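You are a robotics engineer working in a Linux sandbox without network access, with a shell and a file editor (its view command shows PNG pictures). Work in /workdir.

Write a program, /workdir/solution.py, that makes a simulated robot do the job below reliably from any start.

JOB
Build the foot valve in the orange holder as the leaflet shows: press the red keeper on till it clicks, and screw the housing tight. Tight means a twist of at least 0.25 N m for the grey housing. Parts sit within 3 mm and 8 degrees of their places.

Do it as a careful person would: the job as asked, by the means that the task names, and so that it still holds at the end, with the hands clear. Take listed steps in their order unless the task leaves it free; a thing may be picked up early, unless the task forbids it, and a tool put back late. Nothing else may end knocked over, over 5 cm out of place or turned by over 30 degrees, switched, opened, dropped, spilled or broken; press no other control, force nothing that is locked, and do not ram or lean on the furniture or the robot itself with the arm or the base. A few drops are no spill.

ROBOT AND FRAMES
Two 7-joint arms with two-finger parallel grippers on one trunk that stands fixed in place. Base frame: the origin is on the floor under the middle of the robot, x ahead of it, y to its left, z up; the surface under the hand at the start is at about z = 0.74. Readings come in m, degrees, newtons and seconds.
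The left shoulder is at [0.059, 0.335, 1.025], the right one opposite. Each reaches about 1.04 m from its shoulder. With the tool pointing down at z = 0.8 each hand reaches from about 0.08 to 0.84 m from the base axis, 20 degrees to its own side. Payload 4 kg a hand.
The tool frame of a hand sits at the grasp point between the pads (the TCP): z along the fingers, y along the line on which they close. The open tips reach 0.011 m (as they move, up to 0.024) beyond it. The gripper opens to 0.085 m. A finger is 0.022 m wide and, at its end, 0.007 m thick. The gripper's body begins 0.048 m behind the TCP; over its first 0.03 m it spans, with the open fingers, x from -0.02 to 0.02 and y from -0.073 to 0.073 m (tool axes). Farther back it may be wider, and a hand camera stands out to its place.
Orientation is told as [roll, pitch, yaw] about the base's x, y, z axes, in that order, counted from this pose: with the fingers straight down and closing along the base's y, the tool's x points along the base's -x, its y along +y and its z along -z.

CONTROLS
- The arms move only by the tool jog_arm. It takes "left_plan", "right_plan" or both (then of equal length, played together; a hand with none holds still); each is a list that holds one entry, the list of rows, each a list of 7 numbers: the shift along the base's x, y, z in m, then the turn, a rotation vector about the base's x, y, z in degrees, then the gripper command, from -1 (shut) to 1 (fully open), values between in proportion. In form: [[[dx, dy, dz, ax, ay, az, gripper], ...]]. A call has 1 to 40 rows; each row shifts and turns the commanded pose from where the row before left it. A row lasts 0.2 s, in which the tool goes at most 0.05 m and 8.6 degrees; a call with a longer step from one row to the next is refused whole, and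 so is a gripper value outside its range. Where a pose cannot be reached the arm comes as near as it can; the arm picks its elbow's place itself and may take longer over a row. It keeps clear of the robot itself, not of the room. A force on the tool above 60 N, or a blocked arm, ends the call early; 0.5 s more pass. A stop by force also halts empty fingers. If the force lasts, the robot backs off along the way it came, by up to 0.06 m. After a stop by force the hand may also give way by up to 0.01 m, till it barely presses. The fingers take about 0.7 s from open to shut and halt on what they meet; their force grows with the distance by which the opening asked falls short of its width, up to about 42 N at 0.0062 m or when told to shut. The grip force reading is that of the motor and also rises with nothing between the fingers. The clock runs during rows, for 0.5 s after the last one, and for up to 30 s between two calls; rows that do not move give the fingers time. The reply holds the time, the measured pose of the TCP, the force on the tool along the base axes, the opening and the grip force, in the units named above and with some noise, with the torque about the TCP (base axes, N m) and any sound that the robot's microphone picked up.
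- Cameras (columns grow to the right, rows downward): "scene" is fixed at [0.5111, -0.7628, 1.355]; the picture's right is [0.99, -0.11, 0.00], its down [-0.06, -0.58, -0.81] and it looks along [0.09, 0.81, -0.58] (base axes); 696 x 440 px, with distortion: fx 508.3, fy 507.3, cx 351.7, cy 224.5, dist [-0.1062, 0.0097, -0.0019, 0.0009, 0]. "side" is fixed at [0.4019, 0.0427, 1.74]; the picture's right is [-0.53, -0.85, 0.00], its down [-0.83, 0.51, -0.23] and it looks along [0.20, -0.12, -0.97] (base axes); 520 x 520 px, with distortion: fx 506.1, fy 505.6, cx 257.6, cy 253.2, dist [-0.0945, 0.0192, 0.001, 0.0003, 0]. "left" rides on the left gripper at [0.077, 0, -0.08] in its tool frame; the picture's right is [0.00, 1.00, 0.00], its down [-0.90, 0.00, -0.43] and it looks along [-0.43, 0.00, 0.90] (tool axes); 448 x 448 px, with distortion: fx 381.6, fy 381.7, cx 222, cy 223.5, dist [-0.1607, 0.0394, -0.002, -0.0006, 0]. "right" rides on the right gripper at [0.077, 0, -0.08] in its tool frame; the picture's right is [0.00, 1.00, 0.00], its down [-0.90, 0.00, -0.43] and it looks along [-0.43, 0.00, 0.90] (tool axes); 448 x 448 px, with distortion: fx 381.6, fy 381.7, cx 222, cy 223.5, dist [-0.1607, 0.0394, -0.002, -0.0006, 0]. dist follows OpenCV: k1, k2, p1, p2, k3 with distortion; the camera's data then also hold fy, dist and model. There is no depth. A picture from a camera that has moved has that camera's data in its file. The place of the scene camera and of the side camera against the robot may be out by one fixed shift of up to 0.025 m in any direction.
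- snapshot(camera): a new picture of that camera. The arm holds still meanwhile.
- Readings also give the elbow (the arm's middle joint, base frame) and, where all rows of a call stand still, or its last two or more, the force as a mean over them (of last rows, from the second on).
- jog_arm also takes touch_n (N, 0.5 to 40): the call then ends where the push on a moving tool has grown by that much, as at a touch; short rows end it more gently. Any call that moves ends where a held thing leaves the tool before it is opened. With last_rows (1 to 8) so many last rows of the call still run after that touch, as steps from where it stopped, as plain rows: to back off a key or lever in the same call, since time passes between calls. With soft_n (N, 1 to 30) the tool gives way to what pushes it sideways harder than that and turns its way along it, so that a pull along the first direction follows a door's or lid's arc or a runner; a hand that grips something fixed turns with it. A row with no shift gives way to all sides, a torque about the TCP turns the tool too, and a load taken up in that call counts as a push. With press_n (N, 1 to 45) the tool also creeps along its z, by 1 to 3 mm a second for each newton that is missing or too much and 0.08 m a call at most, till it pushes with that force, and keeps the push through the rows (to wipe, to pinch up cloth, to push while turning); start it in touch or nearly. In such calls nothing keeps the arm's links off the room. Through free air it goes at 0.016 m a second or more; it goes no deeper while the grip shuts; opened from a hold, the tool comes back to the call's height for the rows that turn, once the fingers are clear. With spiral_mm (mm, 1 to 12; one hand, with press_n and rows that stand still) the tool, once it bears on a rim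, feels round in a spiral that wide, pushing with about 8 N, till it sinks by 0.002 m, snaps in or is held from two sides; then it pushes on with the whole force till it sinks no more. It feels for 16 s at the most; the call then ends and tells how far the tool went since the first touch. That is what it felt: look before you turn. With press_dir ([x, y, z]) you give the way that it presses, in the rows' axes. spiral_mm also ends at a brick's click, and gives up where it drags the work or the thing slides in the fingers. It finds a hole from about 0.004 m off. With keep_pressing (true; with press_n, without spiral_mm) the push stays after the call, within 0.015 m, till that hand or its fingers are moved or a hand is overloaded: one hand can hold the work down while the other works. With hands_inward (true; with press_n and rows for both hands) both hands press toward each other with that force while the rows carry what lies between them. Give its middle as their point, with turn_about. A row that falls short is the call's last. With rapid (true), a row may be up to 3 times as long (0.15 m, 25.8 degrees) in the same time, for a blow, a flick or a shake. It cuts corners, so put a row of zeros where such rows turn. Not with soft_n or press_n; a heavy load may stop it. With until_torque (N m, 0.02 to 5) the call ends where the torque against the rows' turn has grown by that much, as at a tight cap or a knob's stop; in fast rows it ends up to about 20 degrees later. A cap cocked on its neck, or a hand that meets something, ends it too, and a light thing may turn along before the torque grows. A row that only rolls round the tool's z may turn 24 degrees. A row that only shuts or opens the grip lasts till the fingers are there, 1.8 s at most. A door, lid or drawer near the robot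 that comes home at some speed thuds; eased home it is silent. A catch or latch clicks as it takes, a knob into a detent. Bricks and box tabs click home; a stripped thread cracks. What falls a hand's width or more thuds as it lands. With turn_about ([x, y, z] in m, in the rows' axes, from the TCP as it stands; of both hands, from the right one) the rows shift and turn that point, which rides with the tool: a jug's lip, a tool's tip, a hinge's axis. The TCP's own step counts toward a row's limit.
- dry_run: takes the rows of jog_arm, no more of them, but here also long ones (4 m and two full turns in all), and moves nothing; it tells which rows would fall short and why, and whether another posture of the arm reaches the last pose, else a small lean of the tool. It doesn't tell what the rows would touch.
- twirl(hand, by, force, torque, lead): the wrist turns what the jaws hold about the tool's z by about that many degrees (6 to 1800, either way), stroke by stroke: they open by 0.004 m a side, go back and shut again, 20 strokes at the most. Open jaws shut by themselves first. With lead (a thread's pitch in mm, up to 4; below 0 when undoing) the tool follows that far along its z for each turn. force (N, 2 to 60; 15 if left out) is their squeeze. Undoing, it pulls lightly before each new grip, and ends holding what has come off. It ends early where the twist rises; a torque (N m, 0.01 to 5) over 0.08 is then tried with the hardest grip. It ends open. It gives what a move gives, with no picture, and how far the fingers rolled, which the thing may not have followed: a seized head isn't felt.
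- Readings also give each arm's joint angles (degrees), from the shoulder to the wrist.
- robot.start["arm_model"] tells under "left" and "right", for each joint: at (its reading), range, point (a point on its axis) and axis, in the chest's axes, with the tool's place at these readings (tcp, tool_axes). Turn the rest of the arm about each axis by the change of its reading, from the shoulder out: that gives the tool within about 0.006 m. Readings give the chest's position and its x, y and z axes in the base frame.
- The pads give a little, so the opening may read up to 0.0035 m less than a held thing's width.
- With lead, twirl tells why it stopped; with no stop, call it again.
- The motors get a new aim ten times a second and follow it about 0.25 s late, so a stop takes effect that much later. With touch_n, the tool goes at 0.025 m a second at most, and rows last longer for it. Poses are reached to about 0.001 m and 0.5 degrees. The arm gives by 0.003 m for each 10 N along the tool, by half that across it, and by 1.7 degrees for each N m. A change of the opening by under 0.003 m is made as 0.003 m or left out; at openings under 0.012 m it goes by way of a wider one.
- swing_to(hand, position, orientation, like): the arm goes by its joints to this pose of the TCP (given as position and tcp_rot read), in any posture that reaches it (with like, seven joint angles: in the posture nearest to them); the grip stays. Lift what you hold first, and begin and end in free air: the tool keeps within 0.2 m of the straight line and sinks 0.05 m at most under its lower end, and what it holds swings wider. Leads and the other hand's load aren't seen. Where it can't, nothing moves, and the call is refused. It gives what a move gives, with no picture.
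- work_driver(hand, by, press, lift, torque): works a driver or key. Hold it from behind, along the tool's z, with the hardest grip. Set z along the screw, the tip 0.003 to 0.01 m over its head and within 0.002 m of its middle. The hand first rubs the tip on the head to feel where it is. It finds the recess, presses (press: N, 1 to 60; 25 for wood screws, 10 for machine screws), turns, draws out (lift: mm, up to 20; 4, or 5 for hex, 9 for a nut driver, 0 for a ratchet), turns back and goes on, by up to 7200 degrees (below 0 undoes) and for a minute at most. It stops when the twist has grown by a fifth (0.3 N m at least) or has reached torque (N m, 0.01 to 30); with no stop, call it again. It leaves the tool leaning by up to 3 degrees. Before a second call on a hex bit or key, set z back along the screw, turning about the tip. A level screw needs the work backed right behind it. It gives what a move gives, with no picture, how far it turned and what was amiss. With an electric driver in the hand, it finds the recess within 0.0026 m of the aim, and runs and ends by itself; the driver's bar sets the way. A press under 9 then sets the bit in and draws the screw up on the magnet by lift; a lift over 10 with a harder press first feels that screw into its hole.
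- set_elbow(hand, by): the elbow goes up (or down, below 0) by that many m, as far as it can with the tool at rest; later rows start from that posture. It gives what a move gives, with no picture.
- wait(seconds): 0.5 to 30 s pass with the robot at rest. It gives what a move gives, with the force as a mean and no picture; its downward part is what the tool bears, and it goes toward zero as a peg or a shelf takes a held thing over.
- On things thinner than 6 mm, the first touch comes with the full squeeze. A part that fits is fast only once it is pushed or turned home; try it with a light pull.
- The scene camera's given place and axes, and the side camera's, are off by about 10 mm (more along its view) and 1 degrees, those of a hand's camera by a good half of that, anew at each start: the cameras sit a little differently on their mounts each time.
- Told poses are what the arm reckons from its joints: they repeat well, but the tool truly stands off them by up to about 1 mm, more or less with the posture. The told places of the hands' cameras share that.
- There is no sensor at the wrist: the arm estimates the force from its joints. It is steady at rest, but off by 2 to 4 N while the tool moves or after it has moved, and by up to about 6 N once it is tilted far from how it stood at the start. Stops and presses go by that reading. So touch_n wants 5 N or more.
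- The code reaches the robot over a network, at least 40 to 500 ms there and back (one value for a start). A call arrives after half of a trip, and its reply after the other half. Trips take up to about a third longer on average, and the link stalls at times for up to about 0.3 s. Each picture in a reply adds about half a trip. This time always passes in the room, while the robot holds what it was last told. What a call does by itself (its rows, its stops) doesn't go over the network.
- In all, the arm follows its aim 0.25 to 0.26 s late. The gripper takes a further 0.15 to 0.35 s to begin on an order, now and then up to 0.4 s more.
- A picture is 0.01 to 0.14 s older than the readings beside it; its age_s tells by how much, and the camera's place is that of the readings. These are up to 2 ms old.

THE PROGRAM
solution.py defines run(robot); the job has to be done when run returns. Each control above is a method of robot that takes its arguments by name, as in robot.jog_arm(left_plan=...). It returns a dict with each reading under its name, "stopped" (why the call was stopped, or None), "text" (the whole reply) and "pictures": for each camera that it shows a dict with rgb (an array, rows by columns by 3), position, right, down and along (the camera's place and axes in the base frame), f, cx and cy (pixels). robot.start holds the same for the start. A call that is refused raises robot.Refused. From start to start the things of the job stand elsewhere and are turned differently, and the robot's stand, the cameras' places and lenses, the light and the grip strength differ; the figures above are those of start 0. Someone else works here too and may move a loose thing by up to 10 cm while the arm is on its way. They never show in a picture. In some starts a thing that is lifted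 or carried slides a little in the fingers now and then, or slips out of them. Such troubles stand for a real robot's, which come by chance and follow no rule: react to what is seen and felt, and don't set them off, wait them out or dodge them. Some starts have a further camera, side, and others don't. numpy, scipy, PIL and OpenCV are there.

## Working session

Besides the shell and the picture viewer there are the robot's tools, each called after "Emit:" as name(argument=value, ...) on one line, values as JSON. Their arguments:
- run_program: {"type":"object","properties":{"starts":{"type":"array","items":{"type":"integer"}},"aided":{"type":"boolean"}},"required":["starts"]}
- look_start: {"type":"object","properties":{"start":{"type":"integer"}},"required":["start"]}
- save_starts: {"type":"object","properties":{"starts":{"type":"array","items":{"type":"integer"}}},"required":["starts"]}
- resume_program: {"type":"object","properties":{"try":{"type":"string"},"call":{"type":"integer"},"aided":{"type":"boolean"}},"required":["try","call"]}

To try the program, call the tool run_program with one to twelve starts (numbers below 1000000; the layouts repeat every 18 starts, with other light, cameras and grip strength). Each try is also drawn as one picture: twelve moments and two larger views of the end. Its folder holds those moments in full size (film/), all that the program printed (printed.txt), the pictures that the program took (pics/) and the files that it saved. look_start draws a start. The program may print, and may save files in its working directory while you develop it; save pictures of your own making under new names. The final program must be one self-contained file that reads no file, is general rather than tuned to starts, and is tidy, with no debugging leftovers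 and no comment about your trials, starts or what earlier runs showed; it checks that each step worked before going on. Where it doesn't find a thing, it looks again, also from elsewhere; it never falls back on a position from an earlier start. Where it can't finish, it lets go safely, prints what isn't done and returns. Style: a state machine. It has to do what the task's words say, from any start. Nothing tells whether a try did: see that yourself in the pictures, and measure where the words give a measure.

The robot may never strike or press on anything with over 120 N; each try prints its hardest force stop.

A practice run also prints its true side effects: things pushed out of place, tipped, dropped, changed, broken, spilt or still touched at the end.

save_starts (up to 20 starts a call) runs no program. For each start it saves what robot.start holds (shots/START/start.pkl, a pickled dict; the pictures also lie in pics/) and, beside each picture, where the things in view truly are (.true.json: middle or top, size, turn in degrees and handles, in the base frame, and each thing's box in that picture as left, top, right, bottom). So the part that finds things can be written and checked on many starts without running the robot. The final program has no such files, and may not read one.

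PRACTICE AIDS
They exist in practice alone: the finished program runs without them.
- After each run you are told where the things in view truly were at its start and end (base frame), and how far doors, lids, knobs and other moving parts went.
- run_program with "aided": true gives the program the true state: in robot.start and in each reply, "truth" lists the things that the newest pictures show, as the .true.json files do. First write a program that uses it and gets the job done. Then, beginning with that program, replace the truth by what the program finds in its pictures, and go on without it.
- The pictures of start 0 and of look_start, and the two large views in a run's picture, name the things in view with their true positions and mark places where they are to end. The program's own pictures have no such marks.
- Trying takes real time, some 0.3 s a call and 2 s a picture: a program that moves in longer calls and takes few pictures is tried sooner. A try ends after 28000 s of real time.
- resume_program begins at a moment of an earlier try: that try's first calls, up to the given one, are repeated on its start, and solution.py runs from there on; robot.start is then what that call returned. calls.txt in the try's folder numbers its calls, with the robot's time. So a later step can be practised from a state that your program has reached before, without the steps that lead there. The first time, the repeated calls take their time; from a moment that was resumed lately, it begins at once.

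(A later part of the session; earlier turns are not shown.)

```bash
cd /workdir; cat dev/p0_head* dev/p1_shapes* dev/p2_vision*
```

```text
"""Build the foot valve in the orange holder, in the order of the leaflet."""
import copy
import functools
import itertools
import math
from enum import Enum, auto
from typing import NamedTuple

import cv2
import numpy as np
from scipy.spatial.transform import Rotation

MM = 0.001
TABLE = 0.74
X, Y, UP = np.eye(3)
POINTING_DOWN = np.diag([-1.0, 1.0, -1.0])


# ---------------------------------------------------------------- geometry

def unit(v):
    return v / np.maximum(np.linalg.norm(v, axis=-1, keepdims=True), 1e-12)


def turn(axis, degrees=1.0):
    """The rotation matrix for the rotation vector axis * degrees."""
    return cv2.Rodrigues(np.asarray(axis, float) * math.radians(degrees))[0]


def rotvec(matrix):
    return Rotation.from_matrix(matrix).as_rotvec(degrees=True)


def cross(a, b):
    return np.array([a[1] * b[2] - a[2] * b[1], a[2] * b[0] - a[0] * b[2], a[0] * b[1] - a[1] * b[0]])


def angle(a, b):
    return math.degrees(math.atan2(math.hypot(*cross(a, b)), a @ b))


def heading(v):
    return math.degrees(math.atan2(v[1], v[0]))


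def wrap(degrees, period=360):
    return (degrees + period / 2) % period - period / 2


def align(a, b):
    """The smallest rotation that takes the direction a to the direction b."""
    axis = cross(a, b)
    return turn(unit(axis) if np.linalg.norm(axis) > 1e-9 else X, angle(a, b))


class Pose:
    """A place p and axes R. Poses compose with @ and map points when called."""

    def __init__(self, p, R=np.eye(3)):
        self.p, self.R = np.array(p, float), R

    def __call__(self, points):
        return points @ self.R.T + self.p

    def __matmul__(self, other):
        return Pose(self(other.p), self.R @ other.R)

    @property
    def axis(self):
        return self.R[:, 2]

    def inverse(self):
        return Pose(-self.R.T @ self.p, self.R.T)

    def moved(self, shift, spin=(0, 0, 0)):
        return Pose(self.p + shift, turn(spin) @ self.R)


def tool_pose(position, yaw=0.0, lean=0.0, bank=0.0):
    """A tool that leans its fingers away from its camera's side; without bank it closes level."""
    return Pose(position, turn(UP, yaw) @ turn(X, bank) @ turn(Y, -lean) @ POINTING_DOWN)


def fingertip(opening):
    """How far the tips reach beyond the TCP: the fingers swing on links as they close."""
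    return math.sqrt(0.0575 ** 2 - (opening / 2 - 0.0055) ** 2) - 0.033


# ---------------------------------------------------------------- the parts' shapes

class Shape:
    """A turned solid. Its section is a loop of (radius, height[, is hexagonal]) in mm."""

    def __init__(self, section):
        corners = np.array([(*corner, 0)[:3] for corner in section], float) * [MM, MM, 1]
        self.section = corners
        self.radius, self.height = corners[:, 0].max(), corners[:, 1].max()
        self.bulk, self.long = math.hypot(self.radius, self.height / 2), self.height > 0.04
        loop = np.vstack([
            np.linspace(a, b, math.ceil(np.hypot(*(b - a)[:2]) / (2.5 * MM)), endpoint=False)
            for a, b in zip(corners, np.roll(corners, -1, 0))])
        around = np.linspace(0, 2 * np.pi, 72 if self.radius > 10 * MM else 36, endpoint=False)
        radii = loop[:, :1] * (1 + loop[:, 2:] * self._hex_bulge(around))
        mesh = np.dstack([radii * np.cos(around), radii * np.sin(around), loop[:, 1:2] + 0 * radii])
        ahead, beside = np.roll(mesh, -1, 0), np.roll(mesh, -1, 1)
        across = np.roll(ahead, -1, 1)
        normals = np.cross(beside - ahead, across - mesh)
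        area = np.linalg.norm(normals, axis=2) / 2
        normals = unit(normals)
        chosen = np.searchsorted(np.cumsum(area), np.linspace(0.001, 0.999, 500) * area.sum())
        self.skin = ((mesh + ahead + beside + across) / 4).reshape(-1, 3)[chosen]
        self.skin_normals = normals.reshape(-1, 3)[chosen]
        ends = np.vstack([beside, ahead]).reshape(-1, 3)
        starts = np.vstack([mesh, mesh]).reshape(-1, 3)
        sides = np.stack([np.vstack([normals, normals]).reshape(-1, 3),
                          np.vstack([np.roll(normals, 1, 0), np.roll(normals, 1, 1)]).reshape(-1, 3)])
        length = np.linalg.norm(ends - starts, axis=1)
        real = (length > 1e-5) & (np.linalg.norm(sides, axis=2).min(0) > 0.5)
        self.middles, self.tangents = ((starts + ends) / 2)[real], unit(ends - starts)[real]
        self.lengths, self.sides = length[real], sides[:, real]
        self.outward = unit(self.sides.sum(0))
        self.creased = (self.sides[0] * self.sides[1]).sum(1) < 0.8

    @staticmethod
    def _hex_bulge(around):
        return 1 / np.cos(around % (np.pi / 3) - np.pi / 6) - 1

    def middle(self, pose):
        return pose(UP * self.height / 2)

    def lowest(self, pose):
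        lean = math.hypot(*pose.axis[:2])
        return pose.p[2] + (self.section[:, 1] * pose.axis[2] - self.section[:, 0] * lean).min()

    def resting(self, place, level, tilt=0.0, azimuth=0.0):
        """The pose with its middle over the place, tipped toward the azimuth, on a surface at the level."""
        pose = Pose(np.zeros(3), turn(UP, azimuth) @ turn(Y, tilt))
        return pose.moved([*(place - self.middle(pose))[:2], level - self.lowest(pose)])

    def nudged(self, pose, shift, spin=(0, 0, 0)):
        """The pose shifted, and turned about the shape's middle."""
        offset = self.middle(pose) - pose.p
        return pose.moved(shift + offset - turn(spin) @ offset, spin)

    def contains(self, points):
        radius, z = np.hypot(points[..., 0], points[..., 1]), points[..., 2]
        bulge = self._hex_bulge(np.arctan2(points[..., 1], points[..., 0]))
        inside = np.zeros(z.shape, bool)
        for (r0, z0, hex0), (r1, z1, hex1) in zip(self.section, np.roll(self.section, -1, 0)):
            if z0 != z1:
                wall = (r0 + (r1 - r0) * (z - z0) / (z1 - z0)) * (1 + hex0 * hex1 * bulge)
                inside ^= ((z0 > z) != (z1 > z)) & (radius < wall)
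        return inside

    def blocks(self, points, directions):
        """Whether the rays from the points pass through the solid."""
        nearest = ((UP * self.height / 2 - points) * directions).sum(1, keepdims=True)
        first, last = np.maximum(nearest - self.bulk, 0), np.maximum(nearest + self.bulk, 0)
        steps = first + (last - first) * np.linspace(0.01, 1, 30) ** 1.3
        return self.contains(points[:, None] + directions[:, None] * steps[..., None]).any(1)

    def edges(self, eye):
        """The edges seen from the eye, and which of them border on the background."""
        sight = unit(eye - self.middles)
        facing = (self.sides * sight).sum(2) > 0
        grazing = facing[0] != facing[1]
        index = np.flatnonzero(grazing | (self.creased & facing[0]))
        lifted = self.middles[index] + 0.3 * MM * self.outward[index]
        seen = ~self.blocks(lifted, sight[index])
        index, lifted = index[seen], lifted[seen]
        return index, grazing[index] & ~self.blocks(lifted, -sight[index])


def ring_section(radius, wall):
    around = np.radians(np.arange(-90, 270, 30))
    return [(radius + wall * math.cos(a), wall + wall * math.sin(a)) for a in around]


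class Grip(NamedTuple):
    """A way to hold a part across its axis, in mm and degrees."""
    width: float
    height: float                 # of the spot that is held, over the part's bottom
    depth: float = 7              # how far the fingertips should go past that spot
    lean: float = 180             # how far they may lean from the axis when the part is fitted; -1: not at all
    aside: float = 0              # how far the spot is off the axis
    light: bool = False           # the part gives way, and must be squeezed very little


class Fit(NamedTuple):
    """Where a part goes: on what, and the heights of its bottom over the holder's floor, in mm."""
    base: 'Part'
    entry: float                  # it meets the base
    engaged: float                # it may be let go
    home: float


class Part(NamedTuple):
    """A part: how it looks and rests, how to hold it and where it goes."""
    name: str
    colour: str
    shape: Shape
    rests: tuple = ((0, 0),)      # the tilts at which it lies still, each with how far from it it falls to it
    grips: tuple = ()
    fit: Fit = None
    keyed: bool = False

    @property
    def reversible(self):
        return self in (DISC, SPRING, O_RING)


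HOLDER = Part(
    'holder', 'orange', Shape([(20.5, 0, 1), (33.7, 0), (33.7, 9.7), (21.3, 9.8, 1), (20.5, 9, 1)]), keyed=True)
STRAINER = Part(
    'strainer', 'blue',
    Shape([(0, 0), (20, 0, 1), (20, 11, 1), (19.9, 11), (19.9, 41.5), (25.5, 41.5), (25.5, 45.5),
           (20.3, 45.5), (20.3, 57.5), (17.5, 57.5), (17.5, 51.5), (14, 51.5), (14, 11), (0, 11)]),
    ((0, 18), (82, 25), (180, 10)), (Grip(40.6, 55, 8, lean=30), Grip(51, 43.5, lean=0), Grip(39.8, 24, lean=-1)),
    Fit(HOLDER, 10, 3, 0), keyed=True)
SEAT = Part(
    'seat', 'white', Shape([(0, 0), (16.8, 0), (16.8, 11), (3, 11), (3, 46.7), (2, 47.7), (0, 47.7)]),
    ((0, 45), (90, 3), (111, 25)), (Grip(6, 35, 8), Grip(33.6, 5.5, lean=-1)), Fit(STRAINER, 58, 54.5, 52))
DISC = Part(
    'disc', 'black', Shape([(3.4, 0), (16, 0), (16, 4.3), (3.4, 4.3)]),
    ((0, 50),), (Grip(32, 3.3, 5.3, lean=20),), Fit(SEAT, 100, 80, 64))
FLANGE = Part(
    'flange', 'brass', Shape([(3.5, 0), (13.9, 0), (13.9, 3), (6.9, 3), (6.9, 10), (3.5, 10)]),
    ((0, 63), (135, 35), (180, 10)), (Grip(13.8, 8.8, 5, lean=20), Grip(27.8, 1.5, 5, lean=45)),
    Fit(SEAT, 100, 85, 69))
SPRING = Part(
    'spring', 'steel', Shape([(4.9, 0), (6, 0), (6, 14.5), (4.9, 14.5)]),
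    ((0, 15), (90, 30)), (Grip(12, 8, 5),), Fit(SEAT, 100, 90, 79))
KEEPER = Part(
    'keeper', 'red', Shape([(3.2, 0), (8.9, 0), (8.9, 9.5), (0, 9.5), (0, 7), (3.2, 7)]),
    ((0, 40), (90, 12), (180, 30)), (Grip(17.8, 5.5, 6.5),), Fit(SEAT, 100, 98, 96))
O_RING = Part(
    'o-ring', 'black', Shape(ring_section(22.9, 1.9)),
    ((0, 10),), (Grip(49.6, 1.9, 10.9, lean=15, light=True), Grip(6.6, 1.9, 4, lean=-1, aside=21.5)),
    Fit(STRAINER, 58, 62, 46))
HOUSING = Part(
    'housing', 'grey',
    Shape([(21.7, 0), (26.1, 0), (26.1, 48.5), (19, 60.5), (19, 84.7), (16, 84.7), (16, 60), (21.7, 48)]),
    ((0, 8), (90, 15), (180, 5)), (Grip(38, 73, 10, lean=0), Grip(52.2, 34, lean=-1)), Fit(STRAINER, 58, 60, 49))
PARTS = (STRAINER, SEAT, DISC, FLANGE, SPRING, KEEPER, O_RING, HOUSING)

PLATE, PLATE_TOP, SCREWS = np.array([0.09, 0.11]), TABLE + 10 * MM, np.array([0.035, 0.045])
STRIPS = {(DISC, O_RING): np.array([0.15, 0.06]), (FLANGE, KEEPER): np.array([0.165, 0.06])}
STRIP_TOP, BOBBIN_TOP = TABLE + 8 * MM, TABLE + 19 * MM
LEAFLET_LEAN, LEAFLET_WIDTH = math.radians(35), 0.42


# ---------------------------------------------------------------- pictures

CAMERA_MOUNT = Pose([0.077, 0, -0.08], np.array([[0, -0.9028, -0.43], [1, 0, 0], [0, -0.43, 0.9028]]))


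def ramp(x, low, high):
    return np.clip((x - low) / (high - low), 0, 1)


def sample(image, uv):
    """Bilinear reading of an image at an array (n, m, 2) of pixel places."""
    uv = uv.astype(np.float32)
    return cv2.remap(image, uv[..., 0], uv[..., 1], cv2.INTER_LINEAR, borderMode=cv2.BORDER_REPLICATE)


class View:
    """A hand camera's picture, with its colours told relative to the table's."""

    def __init__(self, picture, tool, opening, mount=CAMERA_MOUNT):
        self.tool, self.opening, self.mount = tool, opening, mount
        self.focal = np.array([picture['f'], picture.get('fy', picture['f'])])
        self.centre = np.array([picture['cx'], picture['cy']])
        self.dist = np.array(picture.get('dist', np.zeros(5)), float)
        self.rgb = np.asarray(picture['rgb'])[..., :3]
        self.size = np.array(self.rgb.shape[1::-1])
        rgb = cv2.GaussianBlur(self.rgb.astype(np.float32), (0, 0), 0.7)
        red, green, blue = np.moveaxis(rgb, 2, 0)
        wood = (red > 1.15 * blue) & (red < 1.4 * green) & (green > 45) & (green > 1.08 * blue)
        table = np.median(rgb[wood] if wood.any() else rgb.reshape(-1, 3), axis=0) + 1
        relative = rgb / table
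        red, green, blue = np.moveaxis(np.log(relative + 0.06), 2, 0)
        self.light, self.cool, self.ruddy = relative.mean(2), blue - (red + green) / 2, red - green
        opponent = np.array([[1 / 3, -0.75, 1.5], [1 / 3, -0.75, -1.5], [1 / 3, 1.5, 0]])
        self.tones = (relative @ opponent).astype(np.float32)
        self.gain = 1 / (cv2.GaussianBlur(self.light, (0, 0), 12)[..., None] + 0.25)

    @property
    def camera(self):
        return self.tool @ self.mount

    def placed(self, tool, opening, mount):
        other = copy.copy(self)
        other.tool, other.opening, other.mount = tool, opening, mount
        return other

    def remounted(self, mount):
        return self.placed(self.tool, self.opening, mount)

    def mask(self, colour):
        return COLOURS[colour](self).astype(np.float32)

    @functools.lru_cache(maxsize=6)
    def slopes(self, colour, blur):
        """The change per pixel of the three tones and of the colour's mask, rightward and downward."""
        image = cv2.GaussianBlur(np.dstack([self.tones, self.mask(colour)]), (0, 0), blur - 0.4)
        scale = blur * np.dstack([self.gain] * 3 + [np.ones_like(self.gain)])
        return [scale * slope for slope in np.gradient(image, axis=(1, 0))]

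    def project(self, points):
        local = self.camera.inverse()(points)
        flat = np.clip(local[..., :2] / np.maximum(local[..., 2:], 1e-3), -1.3, 1.3)
        k1, k2, p1, p2, k3 = self.dist
        x, y, r2 = flat[..., 0], flat[..., 1], (flat ** 2).sum(-1)
        radial = 1 + r2 * (k1 + r2 * (k2 + r2 * k3))
        bent = np.stack([x * radial + 2 * p1 * x * y + p2 * (r2 + 2 * x * x),
                         y * radial + p1 * (r2 + 2 * y * y) + 2 * p2 * x * y], -1)
        return bent * self.focal + self.centre

    def ray(self, uv):
        flat = (np.reshape(uv, (-1, 1, 2)) - self.centre) / self.focal
        flat = cv2.undistortPoints(flat, np.eye(3), self.dist).reshape(-1, 2)
        return np.c_[flat, np.ones(len(flat))] @ self.camera.R.T

    def at_height(self, uv, z):
        """Where the rays through the pixels meet the level z."""
        rays = self.ray(uv)
        return self.camera.p + rays * ((z - self.camera.p[2]) / np.minimum(rays[:, 2], -0.05))[:, None]

    def shows(self, points, margin=3):
        """Which points lie in the picture, and not behind the fingers."""
        uv = self.project(points)
        seen = ((uv > margin) & (uv < self.size - margin)).all(-1)
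        eye, half, tip = self.mount.p, self.opening / 2, fingertip(self.opening)
        rays = self.tool.inverse()(points) - eye
        rays = np.where(np.abs(rays) < 1e-9, 1e-9, rays)
        boxes = [([-0.0118, half - 0.0008, tip - 0.04], [0.0118, half + 0.008, tip + 0.0008]),
                 ([-0.0100, half + 0.0050, tip - 0.04], [0.0100, half + 0.016, tip - 0.002]),
                 ([-0.0200, half - 0.0020, -0.05], [0.0200, half + 0.05, tip - 0.032])]
        for box, side in itertools.product(boxes, (1, -1)):
            cuts = (np.array(box)[:, None] * [1, side, 1] - eye) / rays
            enter, leave = cuts.min(0).max(-1), cuts.max(0).min(-1)
            seen &= ~((enter < leave) & (enter < 1))
        return seen
```

```bash
cd /workdir; cat dev/p3_fit*
```

```text
# ---------------------------------------------------------------- fitting shapes to pictures

COLOURS = {
    'orange': lambda v: ramp(v.ruddy, 0.3, 0.6),
    'red': lambda v: ramp(v.ruddy, 0.4, 0.8),
    'blue': lambda v: ramp(v.cool, 0.45, 0.85),
    'brass': lambda v: (ramp(1.3 * np.maximum(v.light - 1.15, 0) - v.cool - v.ruddy, 0.14, 0.3)
                        * ramp(v.ruddy, 0.5, 0.3)),
    'grey': lambda v: np.maximum(ramp(v.cool, 0.15, 0.4) * ramp(v.cool, 1.0, 0.8), v.mask('black')),
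    'white': lambda v: ramp(v.cool, 0.08, 0.28) * ramp(v.cool, 0.8, 0.6) * ramp(v.light, 0.3, 0.55),
    'black': lambda v: ramp(v.light, 0.55, 0.35) * ramp(v.cool - v.light, -0.58, -0.32) * ramp(v.cool, 0.8, 0.6),
    'steel': lambda v: ramp(v.cool, 0.8, 0.6) * np.maximum(
        ramp(v.cool, 0.06, 0.26),
        ramp(v.cool, 0, 0.08) * ramp(v.cool - cv2.GaussianBlur(v.cool, (0, 0), 10), 0.03, 0.16)),
    'wood': lambda v: ramp(abs(v.cool + 0.12), 0.37, 0.22) * ramp(abs(v.ruddy), 0.3, 0.2) * ramp(v.light, 0.45, 0.6),
}


def ranked(items):
    """The tuples by their first entry, a score, the highest first."""
    return sorted(items, key=lambda item: -item[0])


def best_of(items):
    return ranked(items)[0]


def hidden(points, eye, cover):
    """Which points the parts, given as (part, pose), hide from the eye."""
    blocked = np.zeros(len(points), bool)
    for part, pose in cover:
        local = pose.inverse()
        blocked |= part.shape.blocks(local(points), unit(local(eye) - local(points)))
    return blocked


class Trace:
    """The edges that a view should show of a part, and how well the picture bears them out."""

    def __init__(self, view, part, pose, cover=()):
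        self.view, self.colour, self.pose, self.shape = view, part.colour, pose, part.shape
        shape, eye = part.shape, view.camera.p
        sight = unit(shape.middle(pose) - eye)
        self.cover = [(other, at) for other, at in cover
                      if np.linalg.norm(cross(other.shape.middle(at) - eye, sight)) < other.shape.bulk + shape.bulk]
        index, border = shape.edges(pose.inverse()(eye))
        seen = self.visible(pose(shape.middles[index]))
        self.seen = seen.mean() if len(seen) else 0.0
        index, self.border = index[seen], border[seen]
        self.points = shape.middles[index]
        self.uv = view.project(pose(self.points))
        along = view.project(pose(self.points + 0.1 * MM * shape.tangents[index])) - self.uv
        outward = view.project(pose(self.points + 0.1 * MM * shape.outward[index])) - self.uv
        self.normals = unit(along)[:, ::-1] * [1, -1]
        self.normals *= np.where((self.normals * outward).sum(1, keepdims=True) < 0, -1, 1)
        self.weights = np.linalg.norm(along, axis=1) * shape.lengths[index] / (0.1 * MM)

    def visible(self, points):
        return self.view.shows(points) & ~hidden(points, self.view.camera.p, self.cover)

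    def evidence(self, shifts, blur):
        """For each edge piece and each of its shifts: the contrast, and the likeness to that edge."""
        du, dv = (sample(slope, self.uv[:, None] + shifts) for slope in self.view.slopes(self.colour, blur))
        nu, nv = self.normals.T[:, :, None, None]
        across, along = du * nu + dv * nv, dv * nu - du * nv
        contrast = np.linalg.norm(across[..., :3], axis=2) - 0.5 * np.linalg.norm(along[..., :3], axis=2)
        contrast = np.maximum(contrast, 0)
        step = np.maximum(-across[..., 3] - 0.5 * np.abs(along[..., 3]), 0)
        return contrast, 0.6 * (contrast / (contrast + 0.04) + self.border[:, None] * step / (step + 0.1))

    def skin(self):
        """Where the shape's visible surface lies in the picture, and each spot's share of it."""
        points = self.pose(self.shape.skin)
        sight = unit(self.view.camera.p - points)
        share = ((self.shape.skin_normals @ self.pose.R.T) * sight).sum(1)
        seen = np.flatnonzero(share > 0.2)
        lifted = self.shape.skin[seen] + 0.3 * MM * self.shape.skin_normals[seen]
        seen = seen[~self.shape.blocks(lifted, sight[seen] @ self.pose.R) & self.visible(points[seen])]
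        return self.view.project(points[seen]), share[seen]

    def scores(self, shifts, blur):
        """For each shift of the whole shape: its edges found, and its colour in it but not round it."""
        uv, share = self.skin()
        if self.border.sum() < 5 or len(uv) < 3:
            return np.zeros(len(shifts))
        mask = self.view.mask(self.colour)
        evidence = self.evidence(shifts, blur)[1]
        outline = np.average(evidence[self.border], axis=0, weights=self.weights[self.border])
        inner = self.weights * ~self.border
        details = inner @ (evidence - 0.15) / max(self.weights[self.border].sum(), inner.sum() / 1.5)
        fill = np.average(sample(mask, uv[:, None] + shifts), axis=0, weights=share)
        around = (self.uv + (2.5 + blur) * self.normals)[self.border]
        spill = np.average(sample(mask, around[:, None] + shifts), axis=0, weights=self.weights[self.border])
        return outline + details + 0.5 * (fill - spill)

    def score(self):
        return self.scores(np.zeros((1, 2)), 1.0)[0]

    def search(self, reach, normal):
        """The best score within reach (m), and the pose slid there in the plane with that normal."""
        view, middle = self.view, self.shape.middle(self.pose)
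        pixels = reach * view.focal[0] / np.linalg.norm(middle - view.camera.p)
        line = np.linspace(-pixels, pixels, 2 * min(10, math.ceil(pixels / 1.5)) + 1)
        shifts = np.array([shift for shift in itertools.product(line, line) if np.hypot(*shift) <= pixels])
        scores = self.scores(shifts, 1.0 if line[1] - line[0] < 2 else 2.0)
        ray = view.ray(view.project(middle) + shifts[scores.argmax()])[0]
        found = view.camera.p + ray * ((middle - view.camera.p) @ normal) / (ray @ normal)
        return scores.max(), self.pose.moved(found - middle)

    def match(self, window):
        """Seek each edge piece along its normal: where it is found, and with what weight."""
        offsets = np.linspace(-window, window, 41)
        contrast, evidence = self.evidence(offsets[:, None] * self.normals[:, None], 1.0)
        best = (evidence * (1 - 0.3 * (offsets / window) ** 2)).argmax(1)
        rows = np.arange(len(best))
        for _ in range(round(30 / window)):
            nearby = np.clip(best[:, None] + [0, -1, 1], 0, len(offsets) - 1)
            best = nearby[rows, contrast[rows[:, None], nearby].argmax(1)]
        peaked = (best > 0) & (best < len(offsets) - 1)
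        return self.uv + offsets[best, None] * self.normals, peaked * evidence[rows, best] ** 2 * self.weights


def adjust(spreads, scene, windows=(4, 2.5, 1.5), traces=None):
    """Find the unknowns for which the scene's parts lie best on the pictures' edges.

    scene(unknowns) lists (view, part, pose, cover); each unknown is expected within its spread of
    zero. Traces that are known to lie on their edges may be given to start from.
    """
    spreads = np.array(spreads, float)
    x = np.zeros(len(spreads))
    for window in windows:
        traces = traces or [Trace(*item) for item in scene(x * spreads)]
        used = [k for k, trace in enumerate(traces) if len(trace.uv)]
        if not used:
            break
        found, weights = zip(*(traces[k].match(window) for k in used))
        weights = np.concatenate(weights) * 0.3

        def misses(at):
            items = scene(at * spreads)
            return np.concatenate([
                ((items[k][0].project(items[k][2](traces[k].points)) - uv) * traces[k].normals).sum(1)
                for k, uv in zip(used, found)])

        miss = misses(x)
        slopes = np.stack([(misses(x + 1e-3 * e) - miss) / 1e-3 for e in np.eye(len(x))], 1)
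        step, trust = np.zeros(len(x)), weights
        for _ in range(8):
            step = -np.linalg.solve(slopes.T @ (trust[:, None] * slopes) + np.eye(len(x)),
                                    slopes.T @ (trust * miss) + x)
            trust = weights / (1 + ((miss + slopes @ step) / (0.4 * window)) ** 2)
        x, traces = x + step, None
    return x * spreads


def refine(part, pose, views, cover=(), place=3, height=0.01, tilt=0.01):
    """Fit a pose to the views; its place, height and tilt may be off by about so many mm and degrees."""
    spin = 6 if part.keyed or abs(pose.axis[2]) < 0.95 else 0.01

    def moved(x):
        return part.shape.nudged(pose, x[:3] * MM, x[3:])

    spreads = [place, place, height, tilt, tilt, spin]
    return moved(adjust(spreads, lambda x: [(view, part, moved(x), cover) for view in views]))


def centred(part, pose, views):
    """A lying coil, top toward the robot, moved across to the middle of its colour: its sides are ragged."""
    pose = part.shape.nudged(pose, 0, 180 * UP * (pose.axis[0] > 0))
    across = unit(cross(UP, pose.axis))
    offsets = np.linspace(-1.8, 1.8, 37) * part.shape.radius
    points = pose(np.linspace(0.15, 0.85, 9)[:, None] * UP * part.shape.height)[:, None] + offsets[:, None] * across
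    profile = sum(sample(view.mask(part.colour), view.project(points)).mean(0) for view in views)
    return pose.moved(across * np.average(offsets, weights=profile ** 2 + 1e-6))


def rating(part, pose, views, cover=(), slack=0.0):
    """How well the views that take in the part's place show it there, give or take the slack."""
    traces = [Trace(view, part, pose, cover) for view in views]
    traces = [trace for trace in traces if trace.seen > 0.3]
    total = sum(trace.seen * (trace.search(slack, UP)[0] if slack else trace.score()) for trace in traces)
    return 1.15 * total / (sum(trace.seen for trace in traces) + 0.3)


def clutter(part, place, views, cover):
    """What share of the ground round a part at the place looks like neither wood nor a known part."""
    around = np.radians(np.arange(0, 360, 15))
    ring = np.c_[np.cos(around), np.sin(around), 0 * around]
    points = np.vstack([place + ring * (part.shape.bulk + gap * MM) for gap in (8, 16)])
    wood = [sample(view.mask('wood'), view.project(points)[None])[0][
                view.shows(points) & ~hidden(points, view.camera.p, cover)]
            for view in views if view.shows(place[None])[0]]
    wood = np.concatenate(wood + [[0]])
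    return 1 - wood.mean()


def patches(view, part):
    """Spots of the part's colour and size, the plainest first: their middles and long axes in the picture."""
    shape, mask = part.shape, view.mask(part.colour)
    scale = view.focal[0] / np.linalg.norm(view.at_height(view.centre, STRIP_TOP)[0] - view.camera.p)
    inner, outer = 0.018 * scale if part is O_RING else 0, shape.radius * scale
    reach = math.ceil(max(1.5 * outer, 0.6 * shape.height * scale) + 3)
    offsets = np.mgrid[-reach:reach + 1, -reach:reach + 1][::-1]
    radius = np.hypot(*offsets)
    on = (radius >= inner) & (radius <= outer)
    off = (radius <= reach) & ((radius > outer + 2) | (radius < inner - 2))
    response = cv2.filter2D(mask, -1, on / on.sum() - off / off.sum(), borderType=cv2.BORDER_REPLICATE)
    rows, columns = np.nonzero((response > 0.1) & (response >= cv2.dilate(response, np.ones((reach, reach)))))
    for k in np.argsort(-response[rows, columns]):
        spot = np.array([columns[k], rows[k]], float)
        if not view.shows(view.at_height(spot, STRIP_TOP))[0]:
            continue
        points = offsets[:, radius <= reach].T
        for _ in range(3 if shape.height > 2 * shape.radius else 1):
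            weights = sample(mask, spot + offsets.transpose(1, 2, 0))[radius <= reach] + 1e-4
            middle = np.average(points, axis=0, weights=weights)
            spot = spot + middle * (part is not O_RING)
        yield spot, np.linalg.eigh(np.cov(points.T, aweights=weights))[1][:, 1]


def sightings(view, part, levels, allowed, cover):
    """The likeliest poses in which the part may rest by what one view shows."""
    def open_ground(spot):
        place = view.at_height(spot[0], STRIP_TOP)
        return (allowed(place[0]) and not hidden(place, view.camera.p, cover)[0]
                and clutter(part, place[0], [view], cover) < 0.7)

    def tried(spot, along, tilt, yaw, level):
        height = shape.middle(shape.resting(UP, level, tilt))[2]
        place, ahead = view.at_height([spot, spot + along], height)
        pose = shape.resting(place, level, tilt, yaw + heading(ahead - place) * bool(tilt % 180))
        return Trace(view, part, pose, cover).search(3 * MM + 0.3 * shape.radius, UP)

    shape, found = part.shape, []
    spots = itertools.islice(filter(open_ground, patches(view, part)), 4)
    for spot, (tilt, _) in itertools.product(spots, part.rests):
        yaws = range(0, 360, 180 if shape.long else 45) if tilt % 180 else (-20, 0, 20) if part.keyed else (0,)
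        tries = [best_of(tried(*spot, tilt, yaw, level) for level in levels) for yaw in yaws]
        found += ranked(tries)[:2 if tilt % 180 else 1]
    poses = [pose for score, pose in ranked(found)[:5] if score > 0.3]
    return [best_of(Trace(view, part, shape.nudged(pose, 0, UP * yaw), cover).search(5 * MM, UP)
                    for yaw in (0, -16, 16))[1] if shape.long and abs(pose.axis[2]) < 0.5 else pose for pose in poses]


def distinct(part, poses):
    """The poses without those that are much like an earlier one."""
    kept = []
    for pose in poses:
        if all(np.linalg.norm(part.shape.middle(pose) - part.shape.middle(other)) > 2 * MM
               or np.trace(pose.R @ other.R.T) < 2.93 for other in kept):
            kept.append(pose)
    return kept


def crossing(views, points):
    """Where the lines of sight from two views through their points meet, and by how much they miss."""
    eyes = np.array([view.camera.p for view in views])
    rays = np.array(points) - eyes
    lengths = np.linalg.lstsq(rays.T * [1, -1], eyes[1] - eyes[0], rcond=None)[0]
    ends = eyes + lengths[:, None] * rays
    return ends.mean(0), np.linalg.norm(ends[1] - ends[0])


def perches(part, views, cover):
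    """Poses, the best first, in which a pair of views may show the part, at any height and tilt."""
    shape, found, reach = part.shape, [], 3 * MM + 0.3 * part.shape.radius
    spots = [[view.at_height(spot, TABLE)[0] for spot, _ in itertools.islice(patches(view, part), 3)]
             for view in views]
    places = [crossing(views, pair) for pair in itertools.product(*spots)]
    places = [place for place, miss in places if miss < reach and -reach < place[2] - TABLE < 0.15]
    tilts = range(0, 91 if part.reversible else 181, 15)
    for place, tilt in itertools.product(places[:2], tilts):
        for azimuth in range(0, 360, 30) if tilt % 180 else (-20, 0, 20) if part.keyed else (0,):
            pose = shape.resting(place, 0, tilt, azimuth)
            pose = pose.moved(place - shape.middle(pose))
            scores, slid = zip(*(Trace(view, part, pose, cover).search(reach, UP) for view in views))
            middle, miss = crossing(views, [shape.middle(at) for at in slid])
            found.append((sum(scores) - 100 * miss, pose.moved(middle - place)))
    return [pose for score, pose in ranked(found)]


def unconfined(part, pose, views, cover):
    """Fit a guess at a part that need not lie flat on anything to the views: its rating, and the pose."""
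    for _ in range(3):
        pose = refine(part, pose, views, cover, height=4, tilt=10)
    return rating(part, pose, views, cover), pose


def confirm(part, pose, views, cover):
    """Fit a guess at a resting part to the views: its rating, and the pose."""
    views = [view for view in views if view.shows(part.shape.middle(pose)[None], -20)[0]]
    pose = refine(part, pose, views, cover)
    score = rating(part, pose, views, cover)
    return score, centred(part, pose, views) if views and part is SPRING and pose.axis[2] < 0.5 else pose


def in_hand(part, hold, grip, view, felt=False):
    """Fit the pose, in tool axes, of a held part that may have slid or swung: its rating, and the pose.

    One picture hardly tells how far off a small part is. So a small shift is taken to be across the
    line of sight, a large one to be a slide downward, and either to be level if the height was felt.
    """
    def score(pose):
        return Trace(view, part, view.tool @ pose).search(0.7 * MM, view.camera.axis)[0]

    if part.keyed:
        hold = max((hold @ Pose(np.zeros(3), turn(UP, yaw)) for yaw in range(-30, 30, 5)), key=score)
    pivot = Pose(hold(UP * grip.height * MM))
    down = unit(view.tool.R[2] * [-1, 0, -1])

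    def moved(x, way):
        return pivot.moved((x[0] * way + x[1] * Y) * MM, x[2:]) @ pivot.inverse() @ hold

    def fitted(start, way):
        spreads = [1.5, 0.4, 0.5, 4 if start.any() else 1.5, 2]
        change = adjust(spreads, lambda x: [(view, part, view.tool @ moved(start + x, way), ())])
        pose = moved(start + change, way)
        return Trace(view, part, view.tool @ pose).score(), pose

    still = fitted(np.zeros(5), cross(Y, down if felt else unit(pivot.p - view.mount.p)))
    way = cross(Y, down) if felt else down
    starts = [np.array([slide, 0, 0, swing, 0]) for slide, swing
              in itertools.product((0, -2, 2, -4, 4, 6, 9), (0, -12, 12, -24, 24, -36, 36, -48, 48))]
    start = max(starts, key=lambda x: score(moved(x, way)) - 0.01 * abs(x[0]) - 0.35 * (x[3] != 0))
    shifted = fitted(start, way) if start.any() else still
    return shifted if shifted[0] > still[0] + 0.1 else still


def calibrate(holder, views):
    """Fit the holder's pose and each hand's camera mount to that hand's views of the holder."""
    owners, traces = [], []
    for k, own in enumerate(views):
        for view in own:
            pose = holder
            for reach in (30 * MM, 6 * MM):
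                pose = Trace(view, HOLDER, pose).search(reach, UP)[1]
            trace = Trace(view, HOLDER, refine(HOLDER, pose, [view], height=5))
            if trace.seen > 0.6 and trace.score() > 0.7:
                owners.append(k)
                traces.append(trace)

    def solution(x):
        mounts = [CAMERA_MOUNT.moved(row[:3] * MM, row[3:]) for row in x[3:].reshape(-1, 6)]
        return holder.moved([*x[:2] * MM, 0], UP * x[2]), mounts

    def scene(x):
        pose, mounts = solution(x)
        return [(trace.view.remounted(mounts[k]), HOLDER, pose, ()) for k, trace in zip(owners, traces)]

    spreads = [10, 10, 5] + [6, 6, 6, 0.6, 0.6, 0.6] * len(views)
    return solution(adjust(spreads, scene, (2.5, 3, 2, 1.5), traces))


def find_leaflet(views):
    """The middle of the line on which the leaflet stands, with x pointing to its back; or None."""
    rim = [np.zeros((0, 3))]
    for view in views:
        paper = cv2.morphologyEx((view.mask('white') > 0.5).astype(np.uint8), cv2.MORPH_CLOSE, np.ones((5, 5)))
        for outline in cv2.findContours(paper, cv2.RETR_EXTERNAL, cv2.CHAIN_APPROX_NONE)[0]:
            if cv2.contourArea(outline) > 2500:
                uv = outline[:, 0]
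                points = view.at_height(uv, TABLE)
                behind = sample(paper, view.project(points + 6 * MM * X)[None])[0] > 0
                rim.append(points[behind & view.shows(points, 8) & (points[:, 0] > 0.5)])
    rim, best = np.vstack(rim), (100, None)
    for yaw in range(-45, 46) if len(rim) else ():
        axes = turn(UP, yaw)
        depth, across = (rim @ axes[:, :2]).T
        for front in np.arange(depth.min(), depth.max(), 3 * MM):
            line = across[np.abs(depth - front) < 4 * MM]
            if len(line) > best[0]:
                best = len(line), Pose(axes @ [front, np.percentile(line, [1, 99]).mean(), TABLE], axes)
    return best[1]
```

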